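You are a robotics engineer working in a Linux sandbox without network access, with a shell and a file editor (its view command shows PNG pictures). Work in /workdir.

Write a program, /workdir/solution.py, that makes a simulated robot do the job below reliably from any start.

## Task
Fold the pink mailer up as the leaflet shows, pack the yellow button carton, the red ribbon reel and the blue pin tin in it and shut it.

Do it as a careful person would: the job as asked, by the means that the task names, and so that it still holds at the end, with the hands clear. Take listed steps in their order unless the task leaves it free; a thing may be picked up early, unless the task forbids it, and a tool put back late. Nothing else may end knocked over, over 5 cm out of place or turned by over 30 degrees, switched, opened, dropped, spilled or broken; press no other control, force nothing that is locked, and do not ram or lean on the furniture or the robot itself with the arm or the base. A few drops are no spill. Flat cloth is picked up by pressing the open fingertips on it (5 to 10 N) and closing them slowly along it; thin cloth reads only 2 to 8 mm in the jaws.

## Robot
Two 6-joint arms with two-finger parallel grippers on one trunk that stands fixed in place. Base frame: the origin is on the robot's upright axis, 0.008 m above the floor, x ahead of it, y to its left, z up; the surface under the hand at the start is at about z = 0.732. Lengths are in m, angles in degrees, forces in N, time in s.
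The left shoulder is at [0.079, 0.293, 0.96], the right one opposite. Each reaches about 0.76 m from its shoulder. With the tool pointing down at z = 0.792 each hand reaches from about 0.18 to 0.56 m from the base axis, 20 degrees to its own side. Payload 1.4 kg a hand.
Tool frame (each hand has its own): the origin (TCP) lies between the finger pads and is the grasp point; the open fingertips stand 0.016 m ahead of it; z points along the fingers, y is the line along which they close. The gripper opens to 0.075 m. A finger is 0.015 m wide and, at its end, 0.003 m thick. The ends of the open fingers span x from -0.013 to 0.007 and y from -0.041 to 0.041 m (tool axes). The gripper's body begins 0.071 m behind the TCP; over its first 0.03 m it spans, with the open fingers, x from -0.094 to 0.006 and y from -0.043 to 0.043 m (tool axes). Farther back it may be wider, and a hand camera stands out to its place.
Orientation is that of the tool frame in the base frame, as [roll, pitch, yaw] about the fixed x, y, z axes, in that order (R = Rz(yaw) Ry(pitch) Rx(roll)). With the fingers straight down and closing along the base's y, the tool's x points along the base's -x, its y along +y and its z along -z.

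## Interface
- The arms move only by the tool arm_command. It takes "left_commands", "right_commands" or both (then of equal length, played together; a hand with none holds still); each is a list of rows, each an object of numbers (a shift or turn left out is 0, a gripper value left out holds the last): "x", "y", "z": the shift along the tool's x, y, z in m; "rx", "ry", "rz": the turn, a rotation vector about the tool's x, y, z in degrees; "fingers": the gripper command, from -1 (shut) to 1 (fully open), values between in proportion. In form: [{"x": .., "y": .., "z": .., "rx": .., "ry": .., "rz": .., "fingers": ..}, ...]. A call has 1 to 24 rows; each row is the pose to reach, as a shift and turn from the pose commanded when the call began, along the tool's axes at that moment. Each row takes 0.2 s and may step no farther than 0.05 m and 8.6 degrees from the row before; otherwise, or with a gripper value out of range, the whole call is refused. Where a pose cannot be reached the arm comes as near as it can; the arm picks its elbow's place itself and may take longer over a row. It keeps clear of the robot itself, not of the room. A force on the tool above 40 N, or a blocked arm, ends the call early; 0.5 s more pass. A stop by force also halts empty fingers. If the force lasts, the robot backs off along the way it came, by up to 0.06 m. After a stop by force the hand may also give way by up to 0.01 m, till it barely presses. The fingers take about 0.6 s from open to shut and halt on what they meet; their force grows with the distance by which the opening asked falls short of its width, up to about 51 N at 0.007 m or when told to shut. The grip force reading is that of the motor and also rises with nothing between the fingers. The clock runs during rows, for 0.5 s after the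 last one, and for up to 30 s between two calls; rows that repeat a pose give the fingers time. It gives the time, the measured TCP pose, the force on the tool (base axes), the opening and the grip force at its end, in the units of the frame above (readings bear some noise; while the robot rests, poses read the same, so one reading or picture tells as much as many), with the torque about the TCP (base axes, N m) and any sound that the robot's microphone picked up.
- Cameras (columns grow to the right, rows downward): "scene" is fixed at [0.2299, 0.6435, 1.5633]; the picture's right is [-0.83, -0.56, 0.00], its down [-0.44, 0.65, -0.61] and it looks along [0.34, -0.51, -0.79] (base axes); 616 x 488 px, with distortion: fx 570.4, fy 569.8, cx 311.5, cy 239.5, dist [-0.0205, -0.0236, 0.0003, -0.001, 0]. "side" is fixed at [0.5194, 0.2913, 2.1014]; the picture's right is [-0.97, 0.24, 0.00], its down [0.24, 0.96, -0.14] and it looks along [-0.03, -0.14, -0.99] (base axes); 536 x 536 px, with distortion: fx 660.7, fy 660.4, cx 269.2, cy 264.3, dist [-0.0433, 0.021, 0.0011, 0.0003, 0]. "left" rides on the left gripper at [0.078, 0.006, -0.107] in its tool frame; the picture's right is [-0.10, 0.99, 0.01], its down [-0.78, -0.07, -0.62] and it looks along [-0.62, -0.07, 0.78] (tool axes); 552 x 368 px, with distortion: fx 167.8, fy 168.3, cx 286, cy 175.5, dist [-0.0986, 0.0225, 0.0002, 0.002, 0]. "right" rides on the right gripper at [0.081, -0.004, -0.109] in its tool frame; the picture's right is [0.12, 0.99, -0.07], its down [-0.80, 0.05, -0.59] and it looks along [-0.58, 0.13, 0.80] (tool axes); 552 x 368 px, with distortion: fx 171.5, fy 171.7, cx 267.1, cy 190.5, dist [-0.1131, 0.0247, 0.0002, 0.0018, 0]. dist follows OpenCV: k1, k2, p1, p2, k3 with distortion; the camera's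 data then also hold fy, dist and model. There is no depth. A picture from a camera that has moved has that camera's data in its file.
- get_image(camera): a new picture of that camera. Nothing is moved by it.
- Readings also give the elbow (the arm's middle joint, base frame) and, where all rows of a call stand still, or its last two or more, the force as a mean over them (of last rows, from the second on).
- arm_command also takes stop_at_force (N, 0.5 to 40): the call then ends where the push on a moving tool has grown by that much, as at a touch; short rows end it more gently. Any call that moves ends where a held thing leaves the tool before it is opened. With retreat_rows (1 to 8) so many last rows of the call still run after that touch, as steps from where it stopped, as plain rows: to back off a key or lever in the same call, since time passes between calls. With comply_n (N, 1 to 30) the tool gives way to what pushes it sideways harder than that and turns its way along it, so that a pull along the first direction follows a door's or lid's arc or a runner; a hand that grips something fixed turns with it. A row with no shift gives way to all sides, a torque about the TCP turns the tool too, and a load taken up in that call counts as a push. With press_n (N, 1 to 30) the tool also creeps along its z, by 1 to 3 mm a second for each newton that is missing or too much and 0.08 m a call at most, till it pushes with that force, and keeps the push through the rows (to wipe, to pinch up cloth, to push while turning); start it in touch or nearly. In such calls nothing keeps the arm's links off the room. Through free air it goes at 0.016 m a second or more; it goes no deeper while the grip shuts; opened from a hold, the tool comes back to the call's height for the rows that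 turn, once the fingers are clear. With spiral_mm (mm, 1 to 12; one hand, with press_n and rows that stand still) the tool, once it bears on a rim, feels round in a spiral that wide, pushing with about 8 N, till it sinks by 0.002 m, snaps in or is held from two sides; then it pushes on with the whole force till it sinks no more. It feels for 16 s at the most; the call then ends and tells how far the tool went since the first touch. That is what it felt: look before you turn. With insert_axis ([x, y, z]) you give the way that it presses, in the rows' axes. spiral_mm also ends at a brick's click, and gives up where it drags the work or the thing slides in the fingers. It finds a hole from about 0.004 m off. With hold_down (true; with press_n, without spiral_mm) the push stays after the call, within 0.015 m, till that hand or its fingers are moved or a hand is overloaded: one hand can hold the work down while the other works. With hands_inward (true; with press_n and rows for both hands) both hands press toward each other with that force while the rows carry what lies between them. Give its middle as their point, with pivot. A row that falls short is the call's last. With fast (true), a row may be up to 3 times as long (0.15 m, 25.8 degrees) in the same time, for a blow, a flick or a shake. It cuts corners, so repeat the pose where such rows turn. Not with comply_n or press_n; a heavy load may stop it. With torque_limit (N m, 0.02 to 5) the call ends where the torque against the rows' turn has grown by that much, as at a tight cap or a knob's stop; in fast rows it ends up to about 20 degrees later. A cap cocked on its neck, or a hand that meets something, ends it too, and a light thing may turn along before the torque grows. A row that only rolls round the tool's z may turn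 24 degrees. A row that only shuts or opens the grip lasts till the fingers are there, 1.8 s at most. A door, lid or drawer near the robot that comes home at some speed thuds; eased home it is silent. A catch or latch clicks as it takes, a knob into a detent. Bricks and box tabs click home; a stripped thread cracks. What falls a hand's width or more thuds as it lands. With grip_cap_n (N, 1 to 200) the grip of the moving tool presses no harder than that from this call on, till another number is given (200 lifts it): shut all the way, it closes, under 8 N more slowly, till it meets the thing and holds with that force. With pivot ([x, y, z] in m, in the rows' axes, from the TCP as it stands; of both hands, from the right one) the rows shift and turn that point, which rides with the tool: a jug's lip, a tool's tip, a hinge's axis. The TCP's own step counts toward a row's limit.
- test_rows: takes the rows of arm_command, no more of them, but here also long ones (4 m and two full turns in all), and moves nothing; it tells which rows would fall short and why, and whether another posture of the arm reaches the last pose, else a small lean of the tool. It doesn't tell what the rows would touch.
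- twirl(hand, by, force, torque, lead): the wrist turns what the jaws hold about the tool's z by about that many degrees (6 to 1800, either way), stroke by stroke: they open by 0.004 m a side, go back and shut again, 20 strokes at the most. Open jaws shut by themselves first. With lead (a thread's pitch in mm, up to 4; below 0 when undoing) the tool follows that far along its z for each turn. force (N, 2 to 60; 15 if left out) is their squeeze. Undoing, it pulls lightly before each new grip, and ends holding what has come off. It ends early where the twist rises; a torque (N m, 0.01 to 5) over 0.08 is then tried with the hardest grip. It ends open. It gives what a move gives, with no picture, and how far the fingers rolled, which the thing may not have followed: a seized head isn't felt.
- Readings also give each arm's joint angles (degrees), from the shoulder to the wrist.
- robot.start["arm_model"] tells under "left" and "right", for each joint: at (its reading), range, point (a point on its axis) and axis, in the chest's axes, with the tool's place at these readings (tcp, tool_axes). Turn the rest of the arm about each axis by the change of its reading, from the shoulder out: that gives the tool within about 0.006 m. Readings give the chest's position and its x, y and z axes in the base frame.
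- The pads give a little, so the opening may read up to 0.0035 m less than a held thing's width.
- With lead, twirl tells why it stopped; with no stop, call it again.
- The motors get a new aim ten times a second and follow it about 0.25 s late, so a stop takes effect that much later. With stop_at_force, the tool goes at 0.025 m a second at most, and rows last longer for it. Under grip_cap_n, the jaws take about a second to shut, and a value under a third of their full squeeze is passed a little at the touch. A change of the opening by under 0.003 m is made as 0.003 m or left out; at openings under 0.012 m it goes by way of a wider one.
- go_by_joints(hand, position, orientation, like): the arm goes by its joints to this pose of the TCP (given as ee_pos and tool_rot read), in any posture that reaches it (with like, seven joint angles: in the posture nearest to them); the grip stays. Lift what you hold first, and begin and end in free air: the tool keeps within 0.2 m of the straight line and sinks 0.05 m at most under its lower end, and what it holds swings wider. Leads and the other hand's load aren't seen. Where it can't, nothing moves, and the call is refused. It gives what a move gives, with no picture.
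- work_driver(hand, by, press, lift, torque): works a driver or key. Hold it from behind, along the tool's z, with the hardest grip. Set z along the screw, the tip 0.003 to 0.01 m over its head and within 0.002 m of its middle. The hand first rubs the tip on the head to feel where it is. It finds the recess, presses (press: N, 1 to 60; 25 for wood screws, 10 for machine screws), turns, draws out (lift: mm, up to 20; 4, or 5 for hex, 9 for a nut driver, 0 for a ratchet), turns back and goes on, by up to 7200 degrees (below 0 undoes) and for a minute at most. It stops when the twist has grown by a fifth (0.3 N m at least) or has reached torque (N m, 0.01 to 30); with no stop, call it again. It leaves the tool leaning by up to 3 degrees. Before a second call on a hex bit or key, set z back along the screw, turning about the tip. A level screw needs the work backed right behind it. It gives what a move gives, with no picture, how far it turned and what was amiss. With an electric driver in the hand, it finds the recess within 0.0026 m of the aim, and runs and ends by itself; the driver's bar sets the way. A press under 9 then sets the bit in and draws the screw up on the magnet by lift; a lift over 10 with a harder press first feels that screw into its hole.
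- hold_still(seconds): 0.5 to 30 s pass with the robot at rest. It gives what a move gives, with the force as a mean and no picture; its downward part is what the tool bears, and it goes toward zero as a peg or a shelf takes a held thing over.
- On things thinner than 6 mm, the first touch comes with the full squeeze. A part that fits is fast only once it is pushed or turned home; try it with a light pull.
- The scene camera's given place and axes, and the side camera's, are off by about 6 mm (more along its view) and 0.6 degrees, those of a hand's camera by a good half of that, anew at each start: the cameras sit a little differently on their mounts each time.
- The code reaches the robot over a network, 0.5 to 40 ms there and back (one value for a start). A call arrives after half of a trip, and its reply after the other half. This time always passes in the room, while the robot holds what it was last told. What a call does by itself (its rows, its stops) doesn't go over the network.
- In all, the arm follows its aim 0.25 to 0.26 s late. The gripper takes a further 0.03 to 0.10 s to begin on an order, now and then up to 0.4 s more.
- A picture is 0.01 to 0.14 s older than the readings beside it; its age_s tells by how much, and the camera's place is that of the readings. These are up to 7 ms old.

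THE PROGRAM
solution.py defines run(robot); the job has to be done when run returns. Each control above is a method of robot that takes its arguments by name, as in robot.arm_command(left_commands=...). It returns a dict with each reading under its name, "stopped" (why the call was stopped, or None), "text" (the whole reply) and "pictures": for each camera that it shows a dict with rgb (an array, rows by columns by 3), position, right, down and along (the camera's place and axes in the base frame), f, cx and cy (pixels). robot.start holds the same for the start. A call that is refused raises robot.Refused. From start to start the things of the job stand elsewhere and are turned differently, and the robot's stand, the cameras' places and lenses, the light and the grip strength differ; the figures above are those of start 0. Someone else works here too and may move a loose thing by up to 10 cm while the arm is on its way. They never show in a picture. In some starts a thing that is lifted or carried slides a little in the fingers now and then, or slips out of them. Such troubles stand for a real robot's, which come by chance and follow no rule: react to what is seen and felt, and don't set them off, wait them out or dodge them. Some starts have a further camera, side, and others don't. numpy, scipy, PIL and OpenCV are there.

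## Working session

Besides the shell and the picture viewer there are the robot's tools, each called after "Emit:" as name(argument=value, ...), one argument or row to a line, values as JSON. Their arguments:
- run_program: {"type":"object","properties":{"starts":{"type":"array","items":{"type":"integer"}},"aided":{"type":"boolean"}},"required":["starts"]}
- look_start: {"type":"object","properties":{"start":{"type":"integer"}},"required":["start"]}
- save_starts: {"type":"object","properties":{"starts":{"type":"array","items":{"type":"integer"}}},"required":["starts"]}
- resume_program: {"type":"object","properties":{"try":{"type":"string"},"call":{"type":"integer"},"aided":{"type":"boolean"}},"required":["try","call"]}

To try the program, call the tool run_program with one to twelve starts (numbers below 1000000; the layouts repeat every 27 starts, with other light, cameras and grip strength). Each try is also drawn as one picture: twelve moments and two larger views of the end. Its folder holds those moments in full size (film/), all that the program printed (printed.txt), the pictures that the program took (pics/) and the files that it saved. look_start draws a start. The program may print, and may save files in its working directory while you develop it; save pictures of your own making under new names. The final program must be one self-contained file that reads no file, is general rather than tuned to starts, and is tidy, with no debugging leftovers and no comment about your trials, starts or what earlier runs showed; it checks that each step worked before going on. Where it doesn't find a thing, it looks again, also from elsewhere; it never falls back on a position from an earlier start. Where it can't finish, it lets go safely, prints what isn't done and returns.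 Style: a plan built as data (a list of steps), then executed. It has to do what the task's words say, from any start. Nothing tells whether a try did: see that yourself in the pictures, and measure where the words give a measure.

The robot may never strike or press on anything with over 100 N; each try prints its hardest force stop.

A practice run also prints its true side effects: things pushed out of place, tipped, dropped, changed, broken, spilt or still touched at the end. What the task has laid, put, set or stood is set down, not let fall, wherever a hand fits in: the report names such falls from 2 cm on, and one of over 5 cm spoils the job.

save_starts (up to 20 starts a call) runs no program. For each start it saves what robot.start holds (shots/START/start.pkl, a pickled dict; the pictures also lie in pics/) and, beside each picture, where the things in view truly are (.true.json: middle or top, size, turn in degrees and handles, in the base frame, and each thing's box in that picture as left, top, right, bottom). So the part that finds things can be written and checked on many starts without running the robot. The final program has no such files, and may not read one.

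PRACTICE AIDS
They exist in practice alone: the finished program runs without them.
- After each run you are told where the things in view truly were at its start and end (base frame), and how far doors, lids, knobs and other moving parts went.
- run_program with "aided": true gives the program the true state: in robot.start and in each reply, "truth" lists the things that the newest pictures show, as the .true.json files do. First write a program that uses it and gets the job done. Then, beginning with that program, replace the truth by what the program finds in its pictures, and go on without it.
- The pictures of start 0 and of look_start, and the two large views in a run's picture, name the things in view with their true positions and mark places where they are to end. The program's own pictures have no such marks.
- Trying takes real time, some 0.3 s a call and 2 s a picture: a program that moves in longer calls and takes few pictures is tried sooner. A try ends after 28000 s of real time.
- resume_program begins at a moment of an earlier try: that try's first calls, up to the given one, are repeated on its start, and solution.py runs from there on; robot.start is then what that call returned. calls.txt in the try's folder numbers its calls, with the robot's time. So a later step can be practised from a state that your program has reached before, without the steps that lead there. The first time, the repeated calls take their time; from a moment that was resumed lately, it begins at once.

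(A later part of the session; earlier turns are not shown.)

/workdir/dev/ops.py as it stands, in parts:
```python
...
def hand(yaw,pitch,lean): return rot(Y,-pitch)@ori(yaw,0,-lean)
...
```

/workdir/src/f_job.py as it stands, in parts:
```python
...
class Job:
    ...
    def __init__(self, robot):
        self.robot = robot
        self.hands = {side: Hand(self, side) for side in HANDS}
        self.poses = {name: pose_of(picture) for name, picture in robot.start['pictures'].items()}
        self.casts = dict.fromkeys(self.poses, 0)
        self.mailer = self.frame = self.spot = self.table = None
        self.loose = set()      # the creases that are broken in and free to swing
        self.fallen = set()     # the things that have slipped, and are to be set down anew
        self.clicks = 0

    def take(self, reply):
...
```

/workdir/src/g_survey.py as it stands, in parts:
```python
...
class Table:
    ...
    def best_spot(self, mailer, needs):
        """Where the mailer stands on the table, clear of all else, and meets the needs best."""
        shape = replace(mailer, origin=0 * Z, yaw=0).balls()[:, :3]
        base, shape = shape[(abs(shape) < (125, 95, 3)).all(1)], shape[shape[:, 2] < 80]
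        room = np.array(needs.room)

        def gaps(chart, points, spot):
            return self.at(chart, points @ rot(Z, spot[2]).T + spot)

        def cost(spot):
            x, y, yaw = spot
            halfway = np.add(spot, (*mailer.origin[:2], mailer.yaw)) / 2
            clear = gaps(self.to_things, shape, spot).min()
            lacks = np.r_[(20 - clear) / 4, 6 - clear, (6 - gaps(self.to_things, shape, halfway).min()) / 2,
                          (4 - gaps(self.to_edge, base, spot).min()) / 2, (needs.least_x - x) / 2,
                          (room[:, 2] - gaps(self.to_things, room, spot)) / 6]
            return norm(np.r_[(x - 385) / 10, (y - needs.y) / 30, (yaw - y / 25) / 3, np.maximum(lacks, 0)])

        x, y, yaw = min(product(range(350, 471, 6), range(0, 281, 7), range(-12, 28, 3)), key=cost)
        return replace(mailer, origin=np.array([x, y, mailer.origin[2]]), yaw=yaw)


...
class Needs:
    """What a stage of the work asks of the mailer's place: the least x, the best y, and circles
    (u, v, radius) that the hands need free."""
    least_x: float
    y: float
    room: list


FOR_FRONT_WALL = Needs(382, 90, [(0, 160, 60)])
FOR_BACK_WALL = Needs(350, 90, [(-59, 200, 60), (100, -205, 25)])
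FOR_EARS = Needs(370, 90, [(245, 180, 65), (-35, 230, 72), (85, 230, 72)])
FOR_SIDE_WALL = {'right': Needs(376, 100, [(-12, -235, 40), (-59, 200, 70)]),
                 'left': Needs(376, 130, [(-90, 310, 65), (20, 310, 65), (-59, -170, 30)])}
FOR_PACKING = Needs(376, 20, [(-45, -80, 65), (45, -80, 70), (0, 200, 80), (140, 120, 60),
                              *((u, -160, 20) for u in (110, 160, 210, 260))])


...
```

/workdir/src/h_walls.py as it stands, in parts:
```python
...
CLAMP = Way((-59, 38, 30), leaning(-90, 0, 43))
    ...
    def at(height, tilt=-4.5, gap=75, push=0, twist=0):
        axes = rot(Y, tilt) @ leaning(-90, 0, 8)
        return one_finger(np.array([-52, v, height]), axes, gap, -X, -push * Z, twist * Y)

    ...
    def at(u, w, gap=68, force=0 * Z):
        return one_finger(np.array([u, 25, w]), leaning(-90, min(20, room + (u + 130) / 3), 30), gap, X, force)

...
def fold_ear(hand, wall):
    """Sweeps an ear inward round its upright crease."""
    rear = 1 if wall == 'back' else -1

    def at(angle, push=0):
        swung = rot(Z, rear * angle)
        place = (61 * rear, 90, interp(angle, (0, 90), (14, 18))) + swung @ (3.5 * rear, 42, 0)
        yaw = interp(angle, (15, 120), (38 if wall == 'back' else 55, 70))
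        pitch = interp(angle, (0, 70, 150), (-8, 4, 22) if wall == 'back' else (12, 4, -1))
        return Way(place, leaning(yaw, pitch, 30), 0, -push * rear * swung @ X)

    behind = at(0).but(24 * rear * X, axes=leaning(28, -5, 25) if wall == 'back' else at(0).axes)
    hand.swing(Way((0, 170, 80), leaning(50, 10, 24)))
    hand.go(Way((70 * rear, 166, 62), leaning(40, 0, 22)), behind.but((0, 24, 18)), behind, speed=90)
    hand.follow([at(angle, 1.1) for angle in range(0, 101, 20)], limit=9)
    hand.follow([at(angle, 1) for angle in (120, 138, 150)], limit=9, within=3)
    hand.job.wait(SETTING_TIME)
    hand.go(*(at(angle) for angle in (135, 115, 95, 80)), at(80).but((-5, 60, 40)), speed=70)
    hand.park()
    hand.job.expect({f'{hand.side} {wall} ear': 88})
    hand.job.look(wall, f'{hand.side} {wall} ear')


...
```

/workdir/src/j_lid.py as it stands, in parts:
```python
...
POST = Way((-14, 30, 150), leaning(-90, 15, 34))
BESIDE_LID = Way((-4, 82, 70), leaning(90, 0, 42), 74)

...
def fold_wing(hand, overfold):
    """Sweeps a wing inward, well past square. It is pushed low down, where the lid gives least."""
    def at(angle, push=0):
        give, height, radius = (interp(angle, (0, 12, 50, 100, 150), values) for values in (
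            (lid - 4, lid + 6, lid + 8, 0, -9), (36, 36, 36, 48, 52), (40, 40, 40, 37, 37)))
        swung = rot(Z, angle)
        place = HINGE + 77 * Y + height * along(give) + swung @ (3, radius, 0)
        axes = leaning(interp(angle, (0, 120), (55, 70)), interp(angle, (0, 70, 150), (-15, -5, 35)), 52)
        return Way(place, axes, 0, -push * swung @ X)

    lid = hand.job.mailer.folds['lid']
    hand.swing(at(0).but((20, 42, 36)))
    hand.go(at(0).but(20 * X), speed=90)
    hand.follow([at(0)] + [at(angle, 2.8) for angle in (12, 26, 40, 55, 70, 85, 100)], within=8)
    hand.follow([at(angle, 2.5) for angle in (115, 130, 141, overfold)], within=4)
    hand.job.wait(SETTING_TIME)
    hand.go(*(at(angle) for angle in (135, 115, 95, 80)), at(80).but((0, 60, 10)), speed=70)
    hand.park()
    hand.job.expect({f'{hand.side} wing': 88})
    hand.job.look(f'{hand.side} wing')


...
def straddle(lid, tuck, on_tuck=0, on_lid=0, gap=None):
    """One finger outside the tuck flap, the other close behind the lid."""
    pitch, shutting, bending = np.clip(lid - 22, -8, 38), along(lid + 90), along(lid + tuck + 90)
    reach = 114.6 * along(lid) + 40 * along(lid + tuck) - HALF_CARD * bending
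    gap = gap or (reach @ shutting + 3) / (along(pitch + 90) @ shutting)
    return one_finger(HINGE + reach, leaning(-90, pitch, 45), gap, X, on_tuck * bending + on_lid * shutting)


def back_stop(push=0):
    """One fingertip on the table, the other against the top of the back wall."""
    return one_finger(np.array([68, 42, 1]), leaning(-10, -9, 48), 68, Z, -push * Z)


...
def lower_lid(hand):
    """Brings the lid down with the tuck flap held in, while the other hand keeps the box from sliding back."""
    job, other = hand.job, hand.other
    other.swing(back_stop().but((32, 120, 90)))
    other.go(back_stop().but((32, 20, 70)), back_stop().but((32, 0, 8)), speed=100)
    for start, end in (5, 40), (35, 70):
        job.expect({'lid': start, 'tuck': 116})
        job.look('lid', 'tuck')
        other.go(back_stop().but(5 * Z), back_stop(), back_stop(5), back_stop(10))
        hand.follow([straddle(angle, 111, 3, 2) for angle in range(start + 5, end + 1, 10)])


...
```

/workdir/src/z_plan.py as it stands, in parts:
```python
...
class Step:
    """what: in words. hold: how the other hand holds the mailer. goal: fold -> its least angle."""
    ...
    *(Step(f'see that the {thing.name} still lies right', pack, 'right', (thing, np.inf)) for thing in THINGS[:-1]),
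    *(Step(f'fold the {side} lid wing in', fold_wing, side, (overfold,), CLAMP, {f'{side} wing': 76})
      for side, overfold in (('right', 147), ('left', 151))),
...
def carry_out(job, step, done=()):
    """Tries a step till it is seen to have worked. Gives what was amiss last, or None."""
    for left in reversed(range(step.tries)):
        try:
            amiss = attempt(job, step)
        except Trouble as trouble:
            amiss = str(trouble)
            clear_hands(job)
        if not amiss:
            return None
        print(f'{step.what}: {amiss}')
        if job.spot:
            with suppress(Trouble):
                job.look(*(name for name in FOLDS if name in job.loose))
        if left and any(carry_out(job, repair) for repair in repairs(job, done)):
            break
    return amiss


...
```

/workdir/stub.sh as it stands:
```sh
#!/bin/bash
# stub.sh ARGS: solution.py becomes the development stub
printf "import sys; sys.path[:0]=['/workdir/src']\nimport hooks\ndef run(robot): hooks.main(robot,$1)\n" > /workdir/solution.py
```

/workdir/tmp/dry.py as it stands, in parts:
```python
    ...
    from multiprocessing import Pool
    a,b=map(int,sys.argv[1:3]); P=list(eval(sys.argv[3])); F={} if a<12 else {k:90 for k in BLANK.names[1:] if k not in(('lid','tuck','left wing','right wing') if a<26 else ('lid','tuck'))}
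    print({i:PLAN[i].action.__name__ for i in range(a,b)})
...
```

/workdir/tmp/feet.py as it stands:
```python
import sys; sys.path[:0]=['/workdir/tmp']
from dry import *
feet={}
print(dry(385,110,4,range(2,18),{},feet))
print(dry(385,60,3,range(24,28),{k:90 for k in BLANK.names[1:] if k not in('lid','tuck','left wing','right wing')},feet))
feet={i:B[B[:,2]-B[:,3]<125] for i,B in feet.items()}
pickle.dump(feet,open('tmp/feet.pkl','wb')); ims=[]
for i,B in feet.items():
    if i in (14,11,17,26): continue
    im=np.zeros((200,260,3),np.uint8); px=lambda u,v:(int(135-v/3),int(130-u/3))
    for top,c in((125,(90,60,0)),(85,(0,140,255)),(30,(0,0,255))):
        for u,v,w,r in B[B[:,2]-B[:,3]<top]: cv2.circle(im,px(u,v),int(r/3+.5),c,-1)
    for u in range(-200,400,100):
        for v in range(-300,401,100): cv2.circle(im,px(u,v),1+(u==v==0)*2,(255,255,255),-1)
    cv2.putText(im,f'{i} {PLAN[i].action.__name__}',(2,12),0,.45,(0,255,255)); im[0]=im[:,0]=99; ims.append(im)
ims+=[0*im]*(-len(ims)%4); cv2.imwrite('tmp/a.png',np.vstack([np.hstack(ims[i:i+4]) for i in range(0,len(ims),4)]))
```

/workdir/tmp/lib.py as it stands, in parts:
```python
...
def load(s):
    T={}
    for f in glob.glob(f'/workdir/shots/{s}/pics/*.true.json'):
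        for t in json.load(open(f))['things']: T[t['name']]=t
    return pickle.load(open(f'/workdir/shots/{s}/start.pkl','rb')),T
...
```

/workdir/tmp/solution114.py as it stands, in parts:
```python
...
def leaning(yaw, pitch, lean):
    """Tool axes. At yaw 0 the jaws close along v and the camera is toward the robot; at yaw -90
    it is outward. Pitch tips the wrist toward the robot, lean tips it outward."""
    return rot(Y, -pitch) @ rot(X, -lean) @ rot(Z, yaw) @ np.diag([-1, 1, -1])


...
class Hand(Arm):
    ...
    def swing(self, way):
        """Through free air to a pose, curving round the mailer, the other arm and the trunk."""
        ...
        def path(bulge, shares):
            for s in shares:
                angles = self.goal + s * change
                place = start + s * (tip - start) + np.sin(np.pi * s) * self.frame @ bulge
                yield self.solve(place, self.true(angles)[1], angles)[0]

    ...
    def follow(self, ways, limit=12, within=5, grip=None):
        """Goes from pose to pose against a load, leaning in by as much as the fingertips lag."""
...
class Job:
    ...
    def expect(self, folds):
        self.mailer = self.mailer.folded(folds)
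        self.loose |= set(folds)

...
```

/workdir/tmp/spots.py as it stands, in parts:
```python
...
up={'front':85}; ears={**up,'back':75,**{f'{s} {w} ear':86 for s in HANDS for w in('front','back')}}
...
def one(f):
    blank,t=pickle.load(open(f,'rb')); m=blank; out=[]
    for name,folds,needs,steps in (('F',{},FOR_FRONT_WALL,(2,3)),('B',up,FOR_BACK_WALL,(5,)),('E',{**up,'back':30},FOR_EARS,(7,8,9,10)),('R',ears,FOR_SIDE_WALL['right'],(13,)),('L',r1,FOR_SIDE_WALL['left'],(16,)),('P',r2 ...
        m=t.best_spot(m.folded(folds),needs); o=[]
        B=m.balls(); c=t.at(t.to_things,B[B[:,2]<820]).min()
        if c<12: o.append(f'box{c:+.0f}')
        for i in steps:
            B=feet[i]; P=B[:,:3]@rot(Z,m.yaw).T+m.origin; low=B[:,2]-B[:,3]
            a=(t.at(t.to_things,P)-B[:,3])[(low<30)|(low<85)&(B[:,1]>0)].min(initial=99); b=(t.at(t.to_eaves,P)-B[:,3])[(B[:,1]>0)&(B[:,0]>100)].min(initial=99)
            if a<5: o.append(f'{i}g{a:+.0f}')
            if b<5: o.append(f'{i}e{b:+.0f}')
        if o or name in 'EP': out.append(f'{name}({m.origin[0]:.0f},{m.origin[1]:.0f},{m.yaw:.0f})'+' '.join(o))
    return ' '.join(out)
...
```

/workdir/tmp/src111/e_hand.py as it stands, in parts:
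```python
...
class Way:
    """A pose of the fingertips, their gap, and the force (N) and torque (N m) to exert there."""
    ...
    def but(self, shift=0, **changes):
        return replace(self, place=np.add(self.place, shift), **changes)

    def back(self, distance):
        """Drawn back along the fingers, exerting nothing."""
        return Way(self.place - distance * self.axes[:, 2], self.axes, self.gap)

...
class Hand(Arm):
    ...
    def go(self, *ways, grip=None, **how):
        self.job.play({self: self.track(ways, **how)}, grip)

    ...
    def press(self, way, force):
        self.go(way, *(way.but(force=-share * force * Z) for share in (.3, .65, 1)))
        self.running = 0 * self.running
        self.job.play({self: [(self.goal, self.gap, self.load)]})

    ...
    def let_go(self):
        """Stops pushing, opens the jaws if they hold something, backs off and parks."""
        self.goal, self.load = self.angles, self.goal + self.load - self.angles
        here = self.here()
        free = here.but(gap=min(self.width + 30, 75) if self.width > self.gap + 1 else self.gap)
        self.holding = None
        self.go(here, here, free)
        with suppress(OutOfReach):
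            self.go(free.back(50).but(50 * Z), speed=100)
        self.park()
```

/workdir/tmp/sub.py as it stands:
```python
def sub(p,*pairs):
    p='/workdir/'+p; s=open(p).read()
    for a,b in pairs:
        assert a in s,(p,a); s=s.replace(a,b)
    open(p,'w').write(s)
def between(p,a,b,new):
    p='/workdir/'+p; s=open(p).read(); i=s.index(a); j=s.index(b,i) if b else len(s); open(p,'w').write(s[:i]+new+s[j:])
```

```bash
cd /workdir && python3 - <<'E'
import sys; sys.path[:0]=['tmp']
from sub import *
sub('src/h_walls.py',
("(-8, 4, 22) if wall == 'back' else (12, 4, -1))\n        return Way(place, leaning(yaw, pitch, 30), 0,",
 "(-1, 4, 22) if wall == 'back' else (12, 4, -1))\n        lean = interp(angle, (0, 40), (24, 30)) if wall == 'back' else 30\n        return Way(place, leaning(yaw, pitch, lean), 0,"),
("axes=leaning(28, -5, 25) if","axes=leaning(30, 3, 24) if"))
sub('src/j_lid.py',
('''            (lid - 4, lid + 6, lid + 8, 0, -9), (36, 36, 36, 48, 52), (40, 40, 40, 37, 37)))
''','''            (lid - 4, lid + 6, lid + 8, 0, -9), (*[39 + inset] * 3, 48, 52), (*[38 - inset] * 3, 37, 37)))
'''),
('''        axes = leaning(interp(angle, (0, 120), (55, 70)), interp(angle, (0, 70, 150), (-15, -5, 35)), 52)
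''','''        axes = leaning(interp(angle, (0, 120), (55, 70)), interp(angle, (0, 70, 150), (-12, -5, 35)),
                       interp(angle, (0, 50), (43, 52)))
'''),
('''    lid = hand.job.mailer.folds['lid']
    hand.swing(at(0).but((20, 42, 36)))
    hand.go(at(0).but(20 * X), speed=90)
    hand.follow([at(0)] + [at(angle, 2.8) for angle in (12, 26, 40, 55, 70, 85, 100)], within=8)
''','''    lid, inset = hand.job.mailer.folds['lid'], 3 * hand.job.misses
    hand.swing(at(0).but((20, 42, 36)))
    hand.go(at(0).but(20 * X), speed=90)
    hand.follow([at(0)], within=4)
    hand.follow([at(angle, 2.8) for angle in (12, 26, 40, 55, 70, 85, 100)], within=8)
'''))
sub('src/f_job.py',("        self.clicks = 0\n","        self.clicks = 0         # heard since a side wall was last raised\n        self.misses = 0         # the failed tries of the step at hand\n"))
sub('src/z_plan.py',
("    for left in reversed(range(step.tries)):\n        try:\n","    for misses in range(step.tries):\n        job.misses = misses\n        try:\n"),
("        if left and any(","        if misses + 1 < step.tries and any("))
sub('src/g_survey.py',
("        room = np.array(needs.room)\n","        room, headroom = np.array(needs.room), np.reshape(needs.headroom, (-1, 3))\n"),
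("                          (room[:, 2] - gaps(self.to_things, room, spot)) / 6]","                          (room[:, 2] - gaps(self.to_things, room, spot)) / 6,\n                          (headroom[:, 2] - gaps(self.to_eaves, headroom, spot)) / 8]"),
('''    (u, v, radius) that the hands need free."""''','''    (u, v, radius) that the hands need free, on the table and higher up."""'''),
("    room: list\n","    room: list\n    headroom: list = ()\n"),
("FOR_EARS = Needs(370, 90, [(245, 180, 65), (-35, 230, 72), (85, 230, 72)])","FOR_EARS = Needs(370, 90, [(-35, 230, 72), (110, 225, 72)], [(235, 140, 30), (170, 245, 40)])"),
("(110, 160, 210, 260))])","(110, 160, 210, 260))], [(165, 285, 40), (210, 140, 30)])"))
E
OMP_NUM_THREADS=1 python3 tmp/feet.py; OMP_NUM_THREADS=1 python3 tmp/spots.py
```

```text
8:lLidBody@165+2 10:rLidBody@163+4,rLidBody@164+7
24:rLidBody@32+6 25:lLidBody@32+6 27:rLidArm@20+8,rLidBody@144+1,rLidBody@145-7,rLidBody@148+5,rLidBody@150+7
0 E(386,182,6) P(380,119,6)
1 E(386,168,6) P(386,98,6)
2 B(380,203,9)5g+1 E(380,203,9)8e-23 P(380,168,9)
3 F(380,147,9)box+9 E(368,133,9)box+9 7e-5 8e-8 P(374,63,9)
3 F(380,133,6)box+9 E(368,133,9)box+9 7e-6 8e-3 P(374,77,9)
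4 E(392,91,3) P(386,14,0)
5 E(380,154,6)8e+4 P(386,77,3)
6 F(470,91,0)box+3 B(434,98,-3)box+9 5g+5 E(428,42,-6) P(434,63,0)25e-4
7 E(386,91,3) P(386,21,0)
8 F(362,210,27)box+3 B(350,217,21)box+9 E(368,217,9)box+9 7e-23 P(374,147,6)
9 E(386,154,3) P(386,63,3)
10 E(380,147,0)8e-7 P(392,105,3)
11 F(374,91,3)box+3 E(386,98,3)7e-12 P(374,28,3)27e-26
12 E(386,56,0)8e-11 P(386,7,0)
13 E(380,182,6) P(386,126,6)
14 F(368,196,27)box+3 B(350,182,6)box+9 E(380,189,6)7e-22 P(374,112,6)27e-20
15 F(374,168,21)box+3 E(386,196,9) P(380,105,3)27e-21
16 E(386,140,6) P(386,63,3)
17 E(386,91,3) P(386,28,3)
18 E(380,140,3) P(386,133,9)
19 E(380,203,9) P(386,147,12)
20 E(386,168,6) P(386,70,3)
21 E(416,77,-3) P(422,21,0)
22 E(386,77,3) P(380,21,-6)27e-19
23 E(410,210,6) P(410,154,6)
24 E(386,147,6)8e-23 P(392,56,3)
25 E(386,91,3) P(386,28,0)
26 E(386,84,3)8e-8 P(386,14,0)
```

```bash
cd /workdir && python3 - <<'E'
import sys; sys.path[:0]=['tmp']
from sub import *
sub('src/g_survey.py',
('''FOR_PACKING = Needs(376, 20, [(-45, -80, 65), (45, -80, 70), (0, 200, 80), (140, 120, 60),
                              *((u, -160, 20) for u in (110, 160, 210, 260))], [(165, 285, 40), (210, 140, 30)])
''','''FOR_PACKING = Needs(376, 20, [(-45, -80, 65), (45, -80, 70), (-59, 200, 60),
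                              *((u, -160, 20) for u in (110, 160, 210, 260))])
FOR_LID = Needs(382, 20, [(0, 200, 80), (140, 120, 60)], [(165, 285, 40), (210, 140, 15)])
'''))
sub('src/z_plan.py',
("    *(Step(f'fold the {side} lid wing in'","    Step('make room for the lid', make_room, 'right', (FOR_LID,), CLAMP),\n    *(Step(f'fold the {side} lid wing in'"))
sub('src/h_walls.py',("(0, 40), (24, 30))","(0, 40), (25, 30))"),("leaning(30, 3, 24)","leaning(30, 2, 26)"))
sub('src/e_hand.py',
("opens the jaws if they hold something,","opens the jaws unless they are shut on nothing,"),
("if self.width > self.gap + 1 else self.gap)","if self.width > 1 else 0)"))
sub('src/j_lid.py',
("BESIDE_LID =","FRONT_STOP = Way((-64, 10, 1), leaning(-90, 18, 38))\nBESIDE_LID ="),
('''keeps the box from sliding back."""
    job, other = hand.job, hand.other
    other.swing(back_stop().but((32, 120, 90)))
    other.go(back_stop().but((32, 20, 70)), back_stop().but((32, 0, 8)), speed=100)
    for start, end in (5, 40), (35, 70):
        job.expect({'lid': start, 'tuck': 116})
        job.look('lid', 'tuck')
        other.go(back_stop().but(5 * Z), back_stop(), back_stop(5), back_stop(10))
        hand.follow([straddle(angle, 111, 3, 2) for angle in range(start + 5, end + 1, 10)])
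''','''keeps the box from sliding:
    forward while the lid is steep, then backward."""
    def look(lid):
        job.expect({'lid': lid, 'tuck': 116})
        job.look('lid', 'tuck')

    def lower(*angles):
        hand.follow([straddle(angle, 111, 3, 2) for angle in angles])

    job, other = hand.job, hand.other
    job.expect({'lid': 5, 'tuck': 116})
    other.swing(FRONT_STOP.but((-25, 60, 60)))
    look(5)
    other.go(FRONT_STOP.but((-18, 0, 8)), FRONT_STOP.but(5 * Z), speed=70)
    other.press(FRONT_STOP, 10)
    lower(10, 20, 30, 40)
    other.go(FRONT_STOP, FRONT_STOP.but((-18, 0, 8)), FRONT_STOP.but((-30, 130, 70)), speed=90)
    job.expect({'lid': 35})
    other.swing(back_stop().but((32, 120, 90)))
    other.go(back_stop().but((32, 20, 70)), back_stop().but((32, 0, 8)), speed=100)
    look(35)
    other.go(back_stop().but(5 * Z), back_stop(), back_stop(5), back_stop(10))
    lower(40, 50, 60, 70)
'''))
E
sed -i 's/if a<26 else/if a<27 else/' tmp/dry.py; sed -i 's/range(24,28)/range(25,29)/; s/(14,11,17,26)/(14,11,17,27)/' tmp/feet.py
sed -i "s/('P',r2,FOR_PACKING,(24,25,27))/('P',r2,FOR_PACKING,()),('D',r2,FOR_LID,(25,26,28))/; s/in 'EP'/in 'EPD'/" tmp/spots.py
OMP_NUM_THREADS=1 python3 tmp/dry.py 27 29 "[(385,100,3),(375,10,-3),(440,70,2),(385,150,8)]"; grep -n "FRONT_STOP\|on_lid(7" src/j_lid.py | cut -c1-60; OMP_NUM_THREADS=1 python3 tmp/feet.py;  OMP_NUM_THREADS=1 python3 tmp/spots.py 0 2 3 6 8 21 23 14; python3 - <<'E'
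import sys,pickle,glob; sys.path[:0]=['/workdir/src']
from z_plan import *
for f in glob.glob('tmp/tab/*.pkl'):
    b,t=pickle.load(open(f,'rb')); print(f[-6:-4],'%.0f'%(400-t.at(t.to_edge,np.array([400,60.]))),end='; ')
E
```

```text
{27: 'bend_tuck', 28: 'shut_lid'}
(385, 100, 3) 28:rLidBody@159+1,rLidBody@160-7,rLidBody@163+5,rLidBody@165+7
(375, 10, -3) 28:rLidArm@20+10,rLidBody@159+1,rLidBody@160-7,rLidBody@163+5,rLidBody@165+7
(440, 70, 2) 28:rLidArm@20+7,rJ@83-11,lJ4@108-14,rLidBody@159+1,rLidBody@160-7,rLidBody@163+5,rLidBody@165+7
(385, 150, 8) 28:rLidArm@20+10,rJ@83-13,rJ@85-9,rLidBody@159+1,rLidBody@160-7,rLidBody@163+5,rLidBody@165+7
8:FRONT_STOP = Way((-64, 10, 1), leaning(-90, 18, 38))
101:    other.swing(FRONT_STOP.but((-25, 60, 60)))
103:    other.go(FRONT_STOP.but((-18, 0, 8)), FRONT_STOP.but
104:    other.press(FRONT_STOP, 10)
106:    other.go(FRONT_STOP, FRONT_STOP.but((-18, 0, 8)), FR
159:        hand.go(on_lid(70, 6, 44, 2), keep=True)
160:        hand.go(on_lid(77, -3, 62, 2.5))
8:lLidBody@165+2 10:rLidBody@163+8,rLidBody@164+9
25:rLidBody@33+6 26:lLidBody@33+6 28:rLidArm@20+8,rLidBody@159+1,rLidBody@160-7,rLidBody@163+5,rLidBody@165+7
0 E(386,182,6) P(380,119,6) D(386,63,3)
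2 B(380,203,9)5g+1 E(380,203,9)8e-23 P(380,168,9) D(386,84,3)
3 F(380,147,9)box+9 E(368,133,9)box+9 7e-5 8e-8 P(380,63,3) D(386,28,-3)28e-26
3 F(380,133,6)box+9 E(368,133,9)box+9 7e-6 8e-3 P(380,70,3) D(386,28,-3)28e-26
6 F(470,91,0)box+3 B(434,98,-3)box+9 5g+5 E(428,42,-6) P(434,63,0) D(434,0,0)
8 F(362,210,27)box+3 B(350,217,21)box+9 E(368,217,9)box+9 7e-23 P(374,168,3) D(386,98,6)28e-32
14 F(368,196,27)box+3 B(350,182,6)box+9 E(380,189,6)7e-22 P(380,112,3) D(386,70,3)28e-38
21 E(416,77,-3) P(422,21,0) D(422,14,0)
23 E(410,210,6) P(410,154,6) D(410,91,3)
26 309; 51 331; 69 208; 54 272; 67 258; 61 218; 48 364; 59 227; 43 220; 84 212; 57 217; 50 340; 52 283; 87 373; 72 298; 47 206; 49 200; 65 197; 63 249; 62 189; 58 318; 93 258; 44 218; 73 275; 68 192; 64 248; 55 245; 56 274; 
```

```bash
cd /workdir && python3 - <<'E'
import sys; sys.path[:0]=['tmp']
from sub import *
sub('src/j_lid.py',
("Way((-64, 10, 1), leaning(-90, 18, 38))","Way((-64, 10, 14), leaning(-90, 18, 38))"),
('''    other.swing(FRONT_STOP.but((-25, 60, 60)))
    look(5)
    other.go(FRONT_STOP.but((-18, 0, 8)), FRONT_STOP.but(5 * Z), speed=70)
    other.press(FRONT_STOP, 10)
''','''    other.swing(FRONT_STOP.but((-25, 60, 45)))
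    look(5)
    other.go(FRONT_STOP.but(-18 * X), FRONT_STOP, speed=70)
'''),
("    other.go(FRONT_STOP, FRONT_STOP.but((-18, 0, 8)), FRONT_STOP.but((-30, 130, 70)), speed=90)","    other.go(FRONT_STOP.but(-18 * X), FRONT_STOP.but((-30, 130, 60)), speed=90)"))
E
OMP_NUM_THREADS=1 python3 tmp/dry.py 27 29 "[(385,100,3),(375,10,-3),(440,10,2)]"; ./stub.sh "tries=4"
```

```text
{27: 'bend_tuck', 28: 'shut_lid'}
(385, 100, 3) 28:rLidBody@158+1,rLidBody@159-7,rLidBody@162+5,rLidBody@164+7
(375, 10, -3) 28:rLidArm@20+10,rLidBody@158+1,rLidBody@159-7,rLidBody@162+5,rLidBody@164+7
(440, 10, 2) 28:rLidArm@20+5,rLidBody@158+1,rLidBody@159-7,rLidBody@162+5,rLidBody@164+7
```

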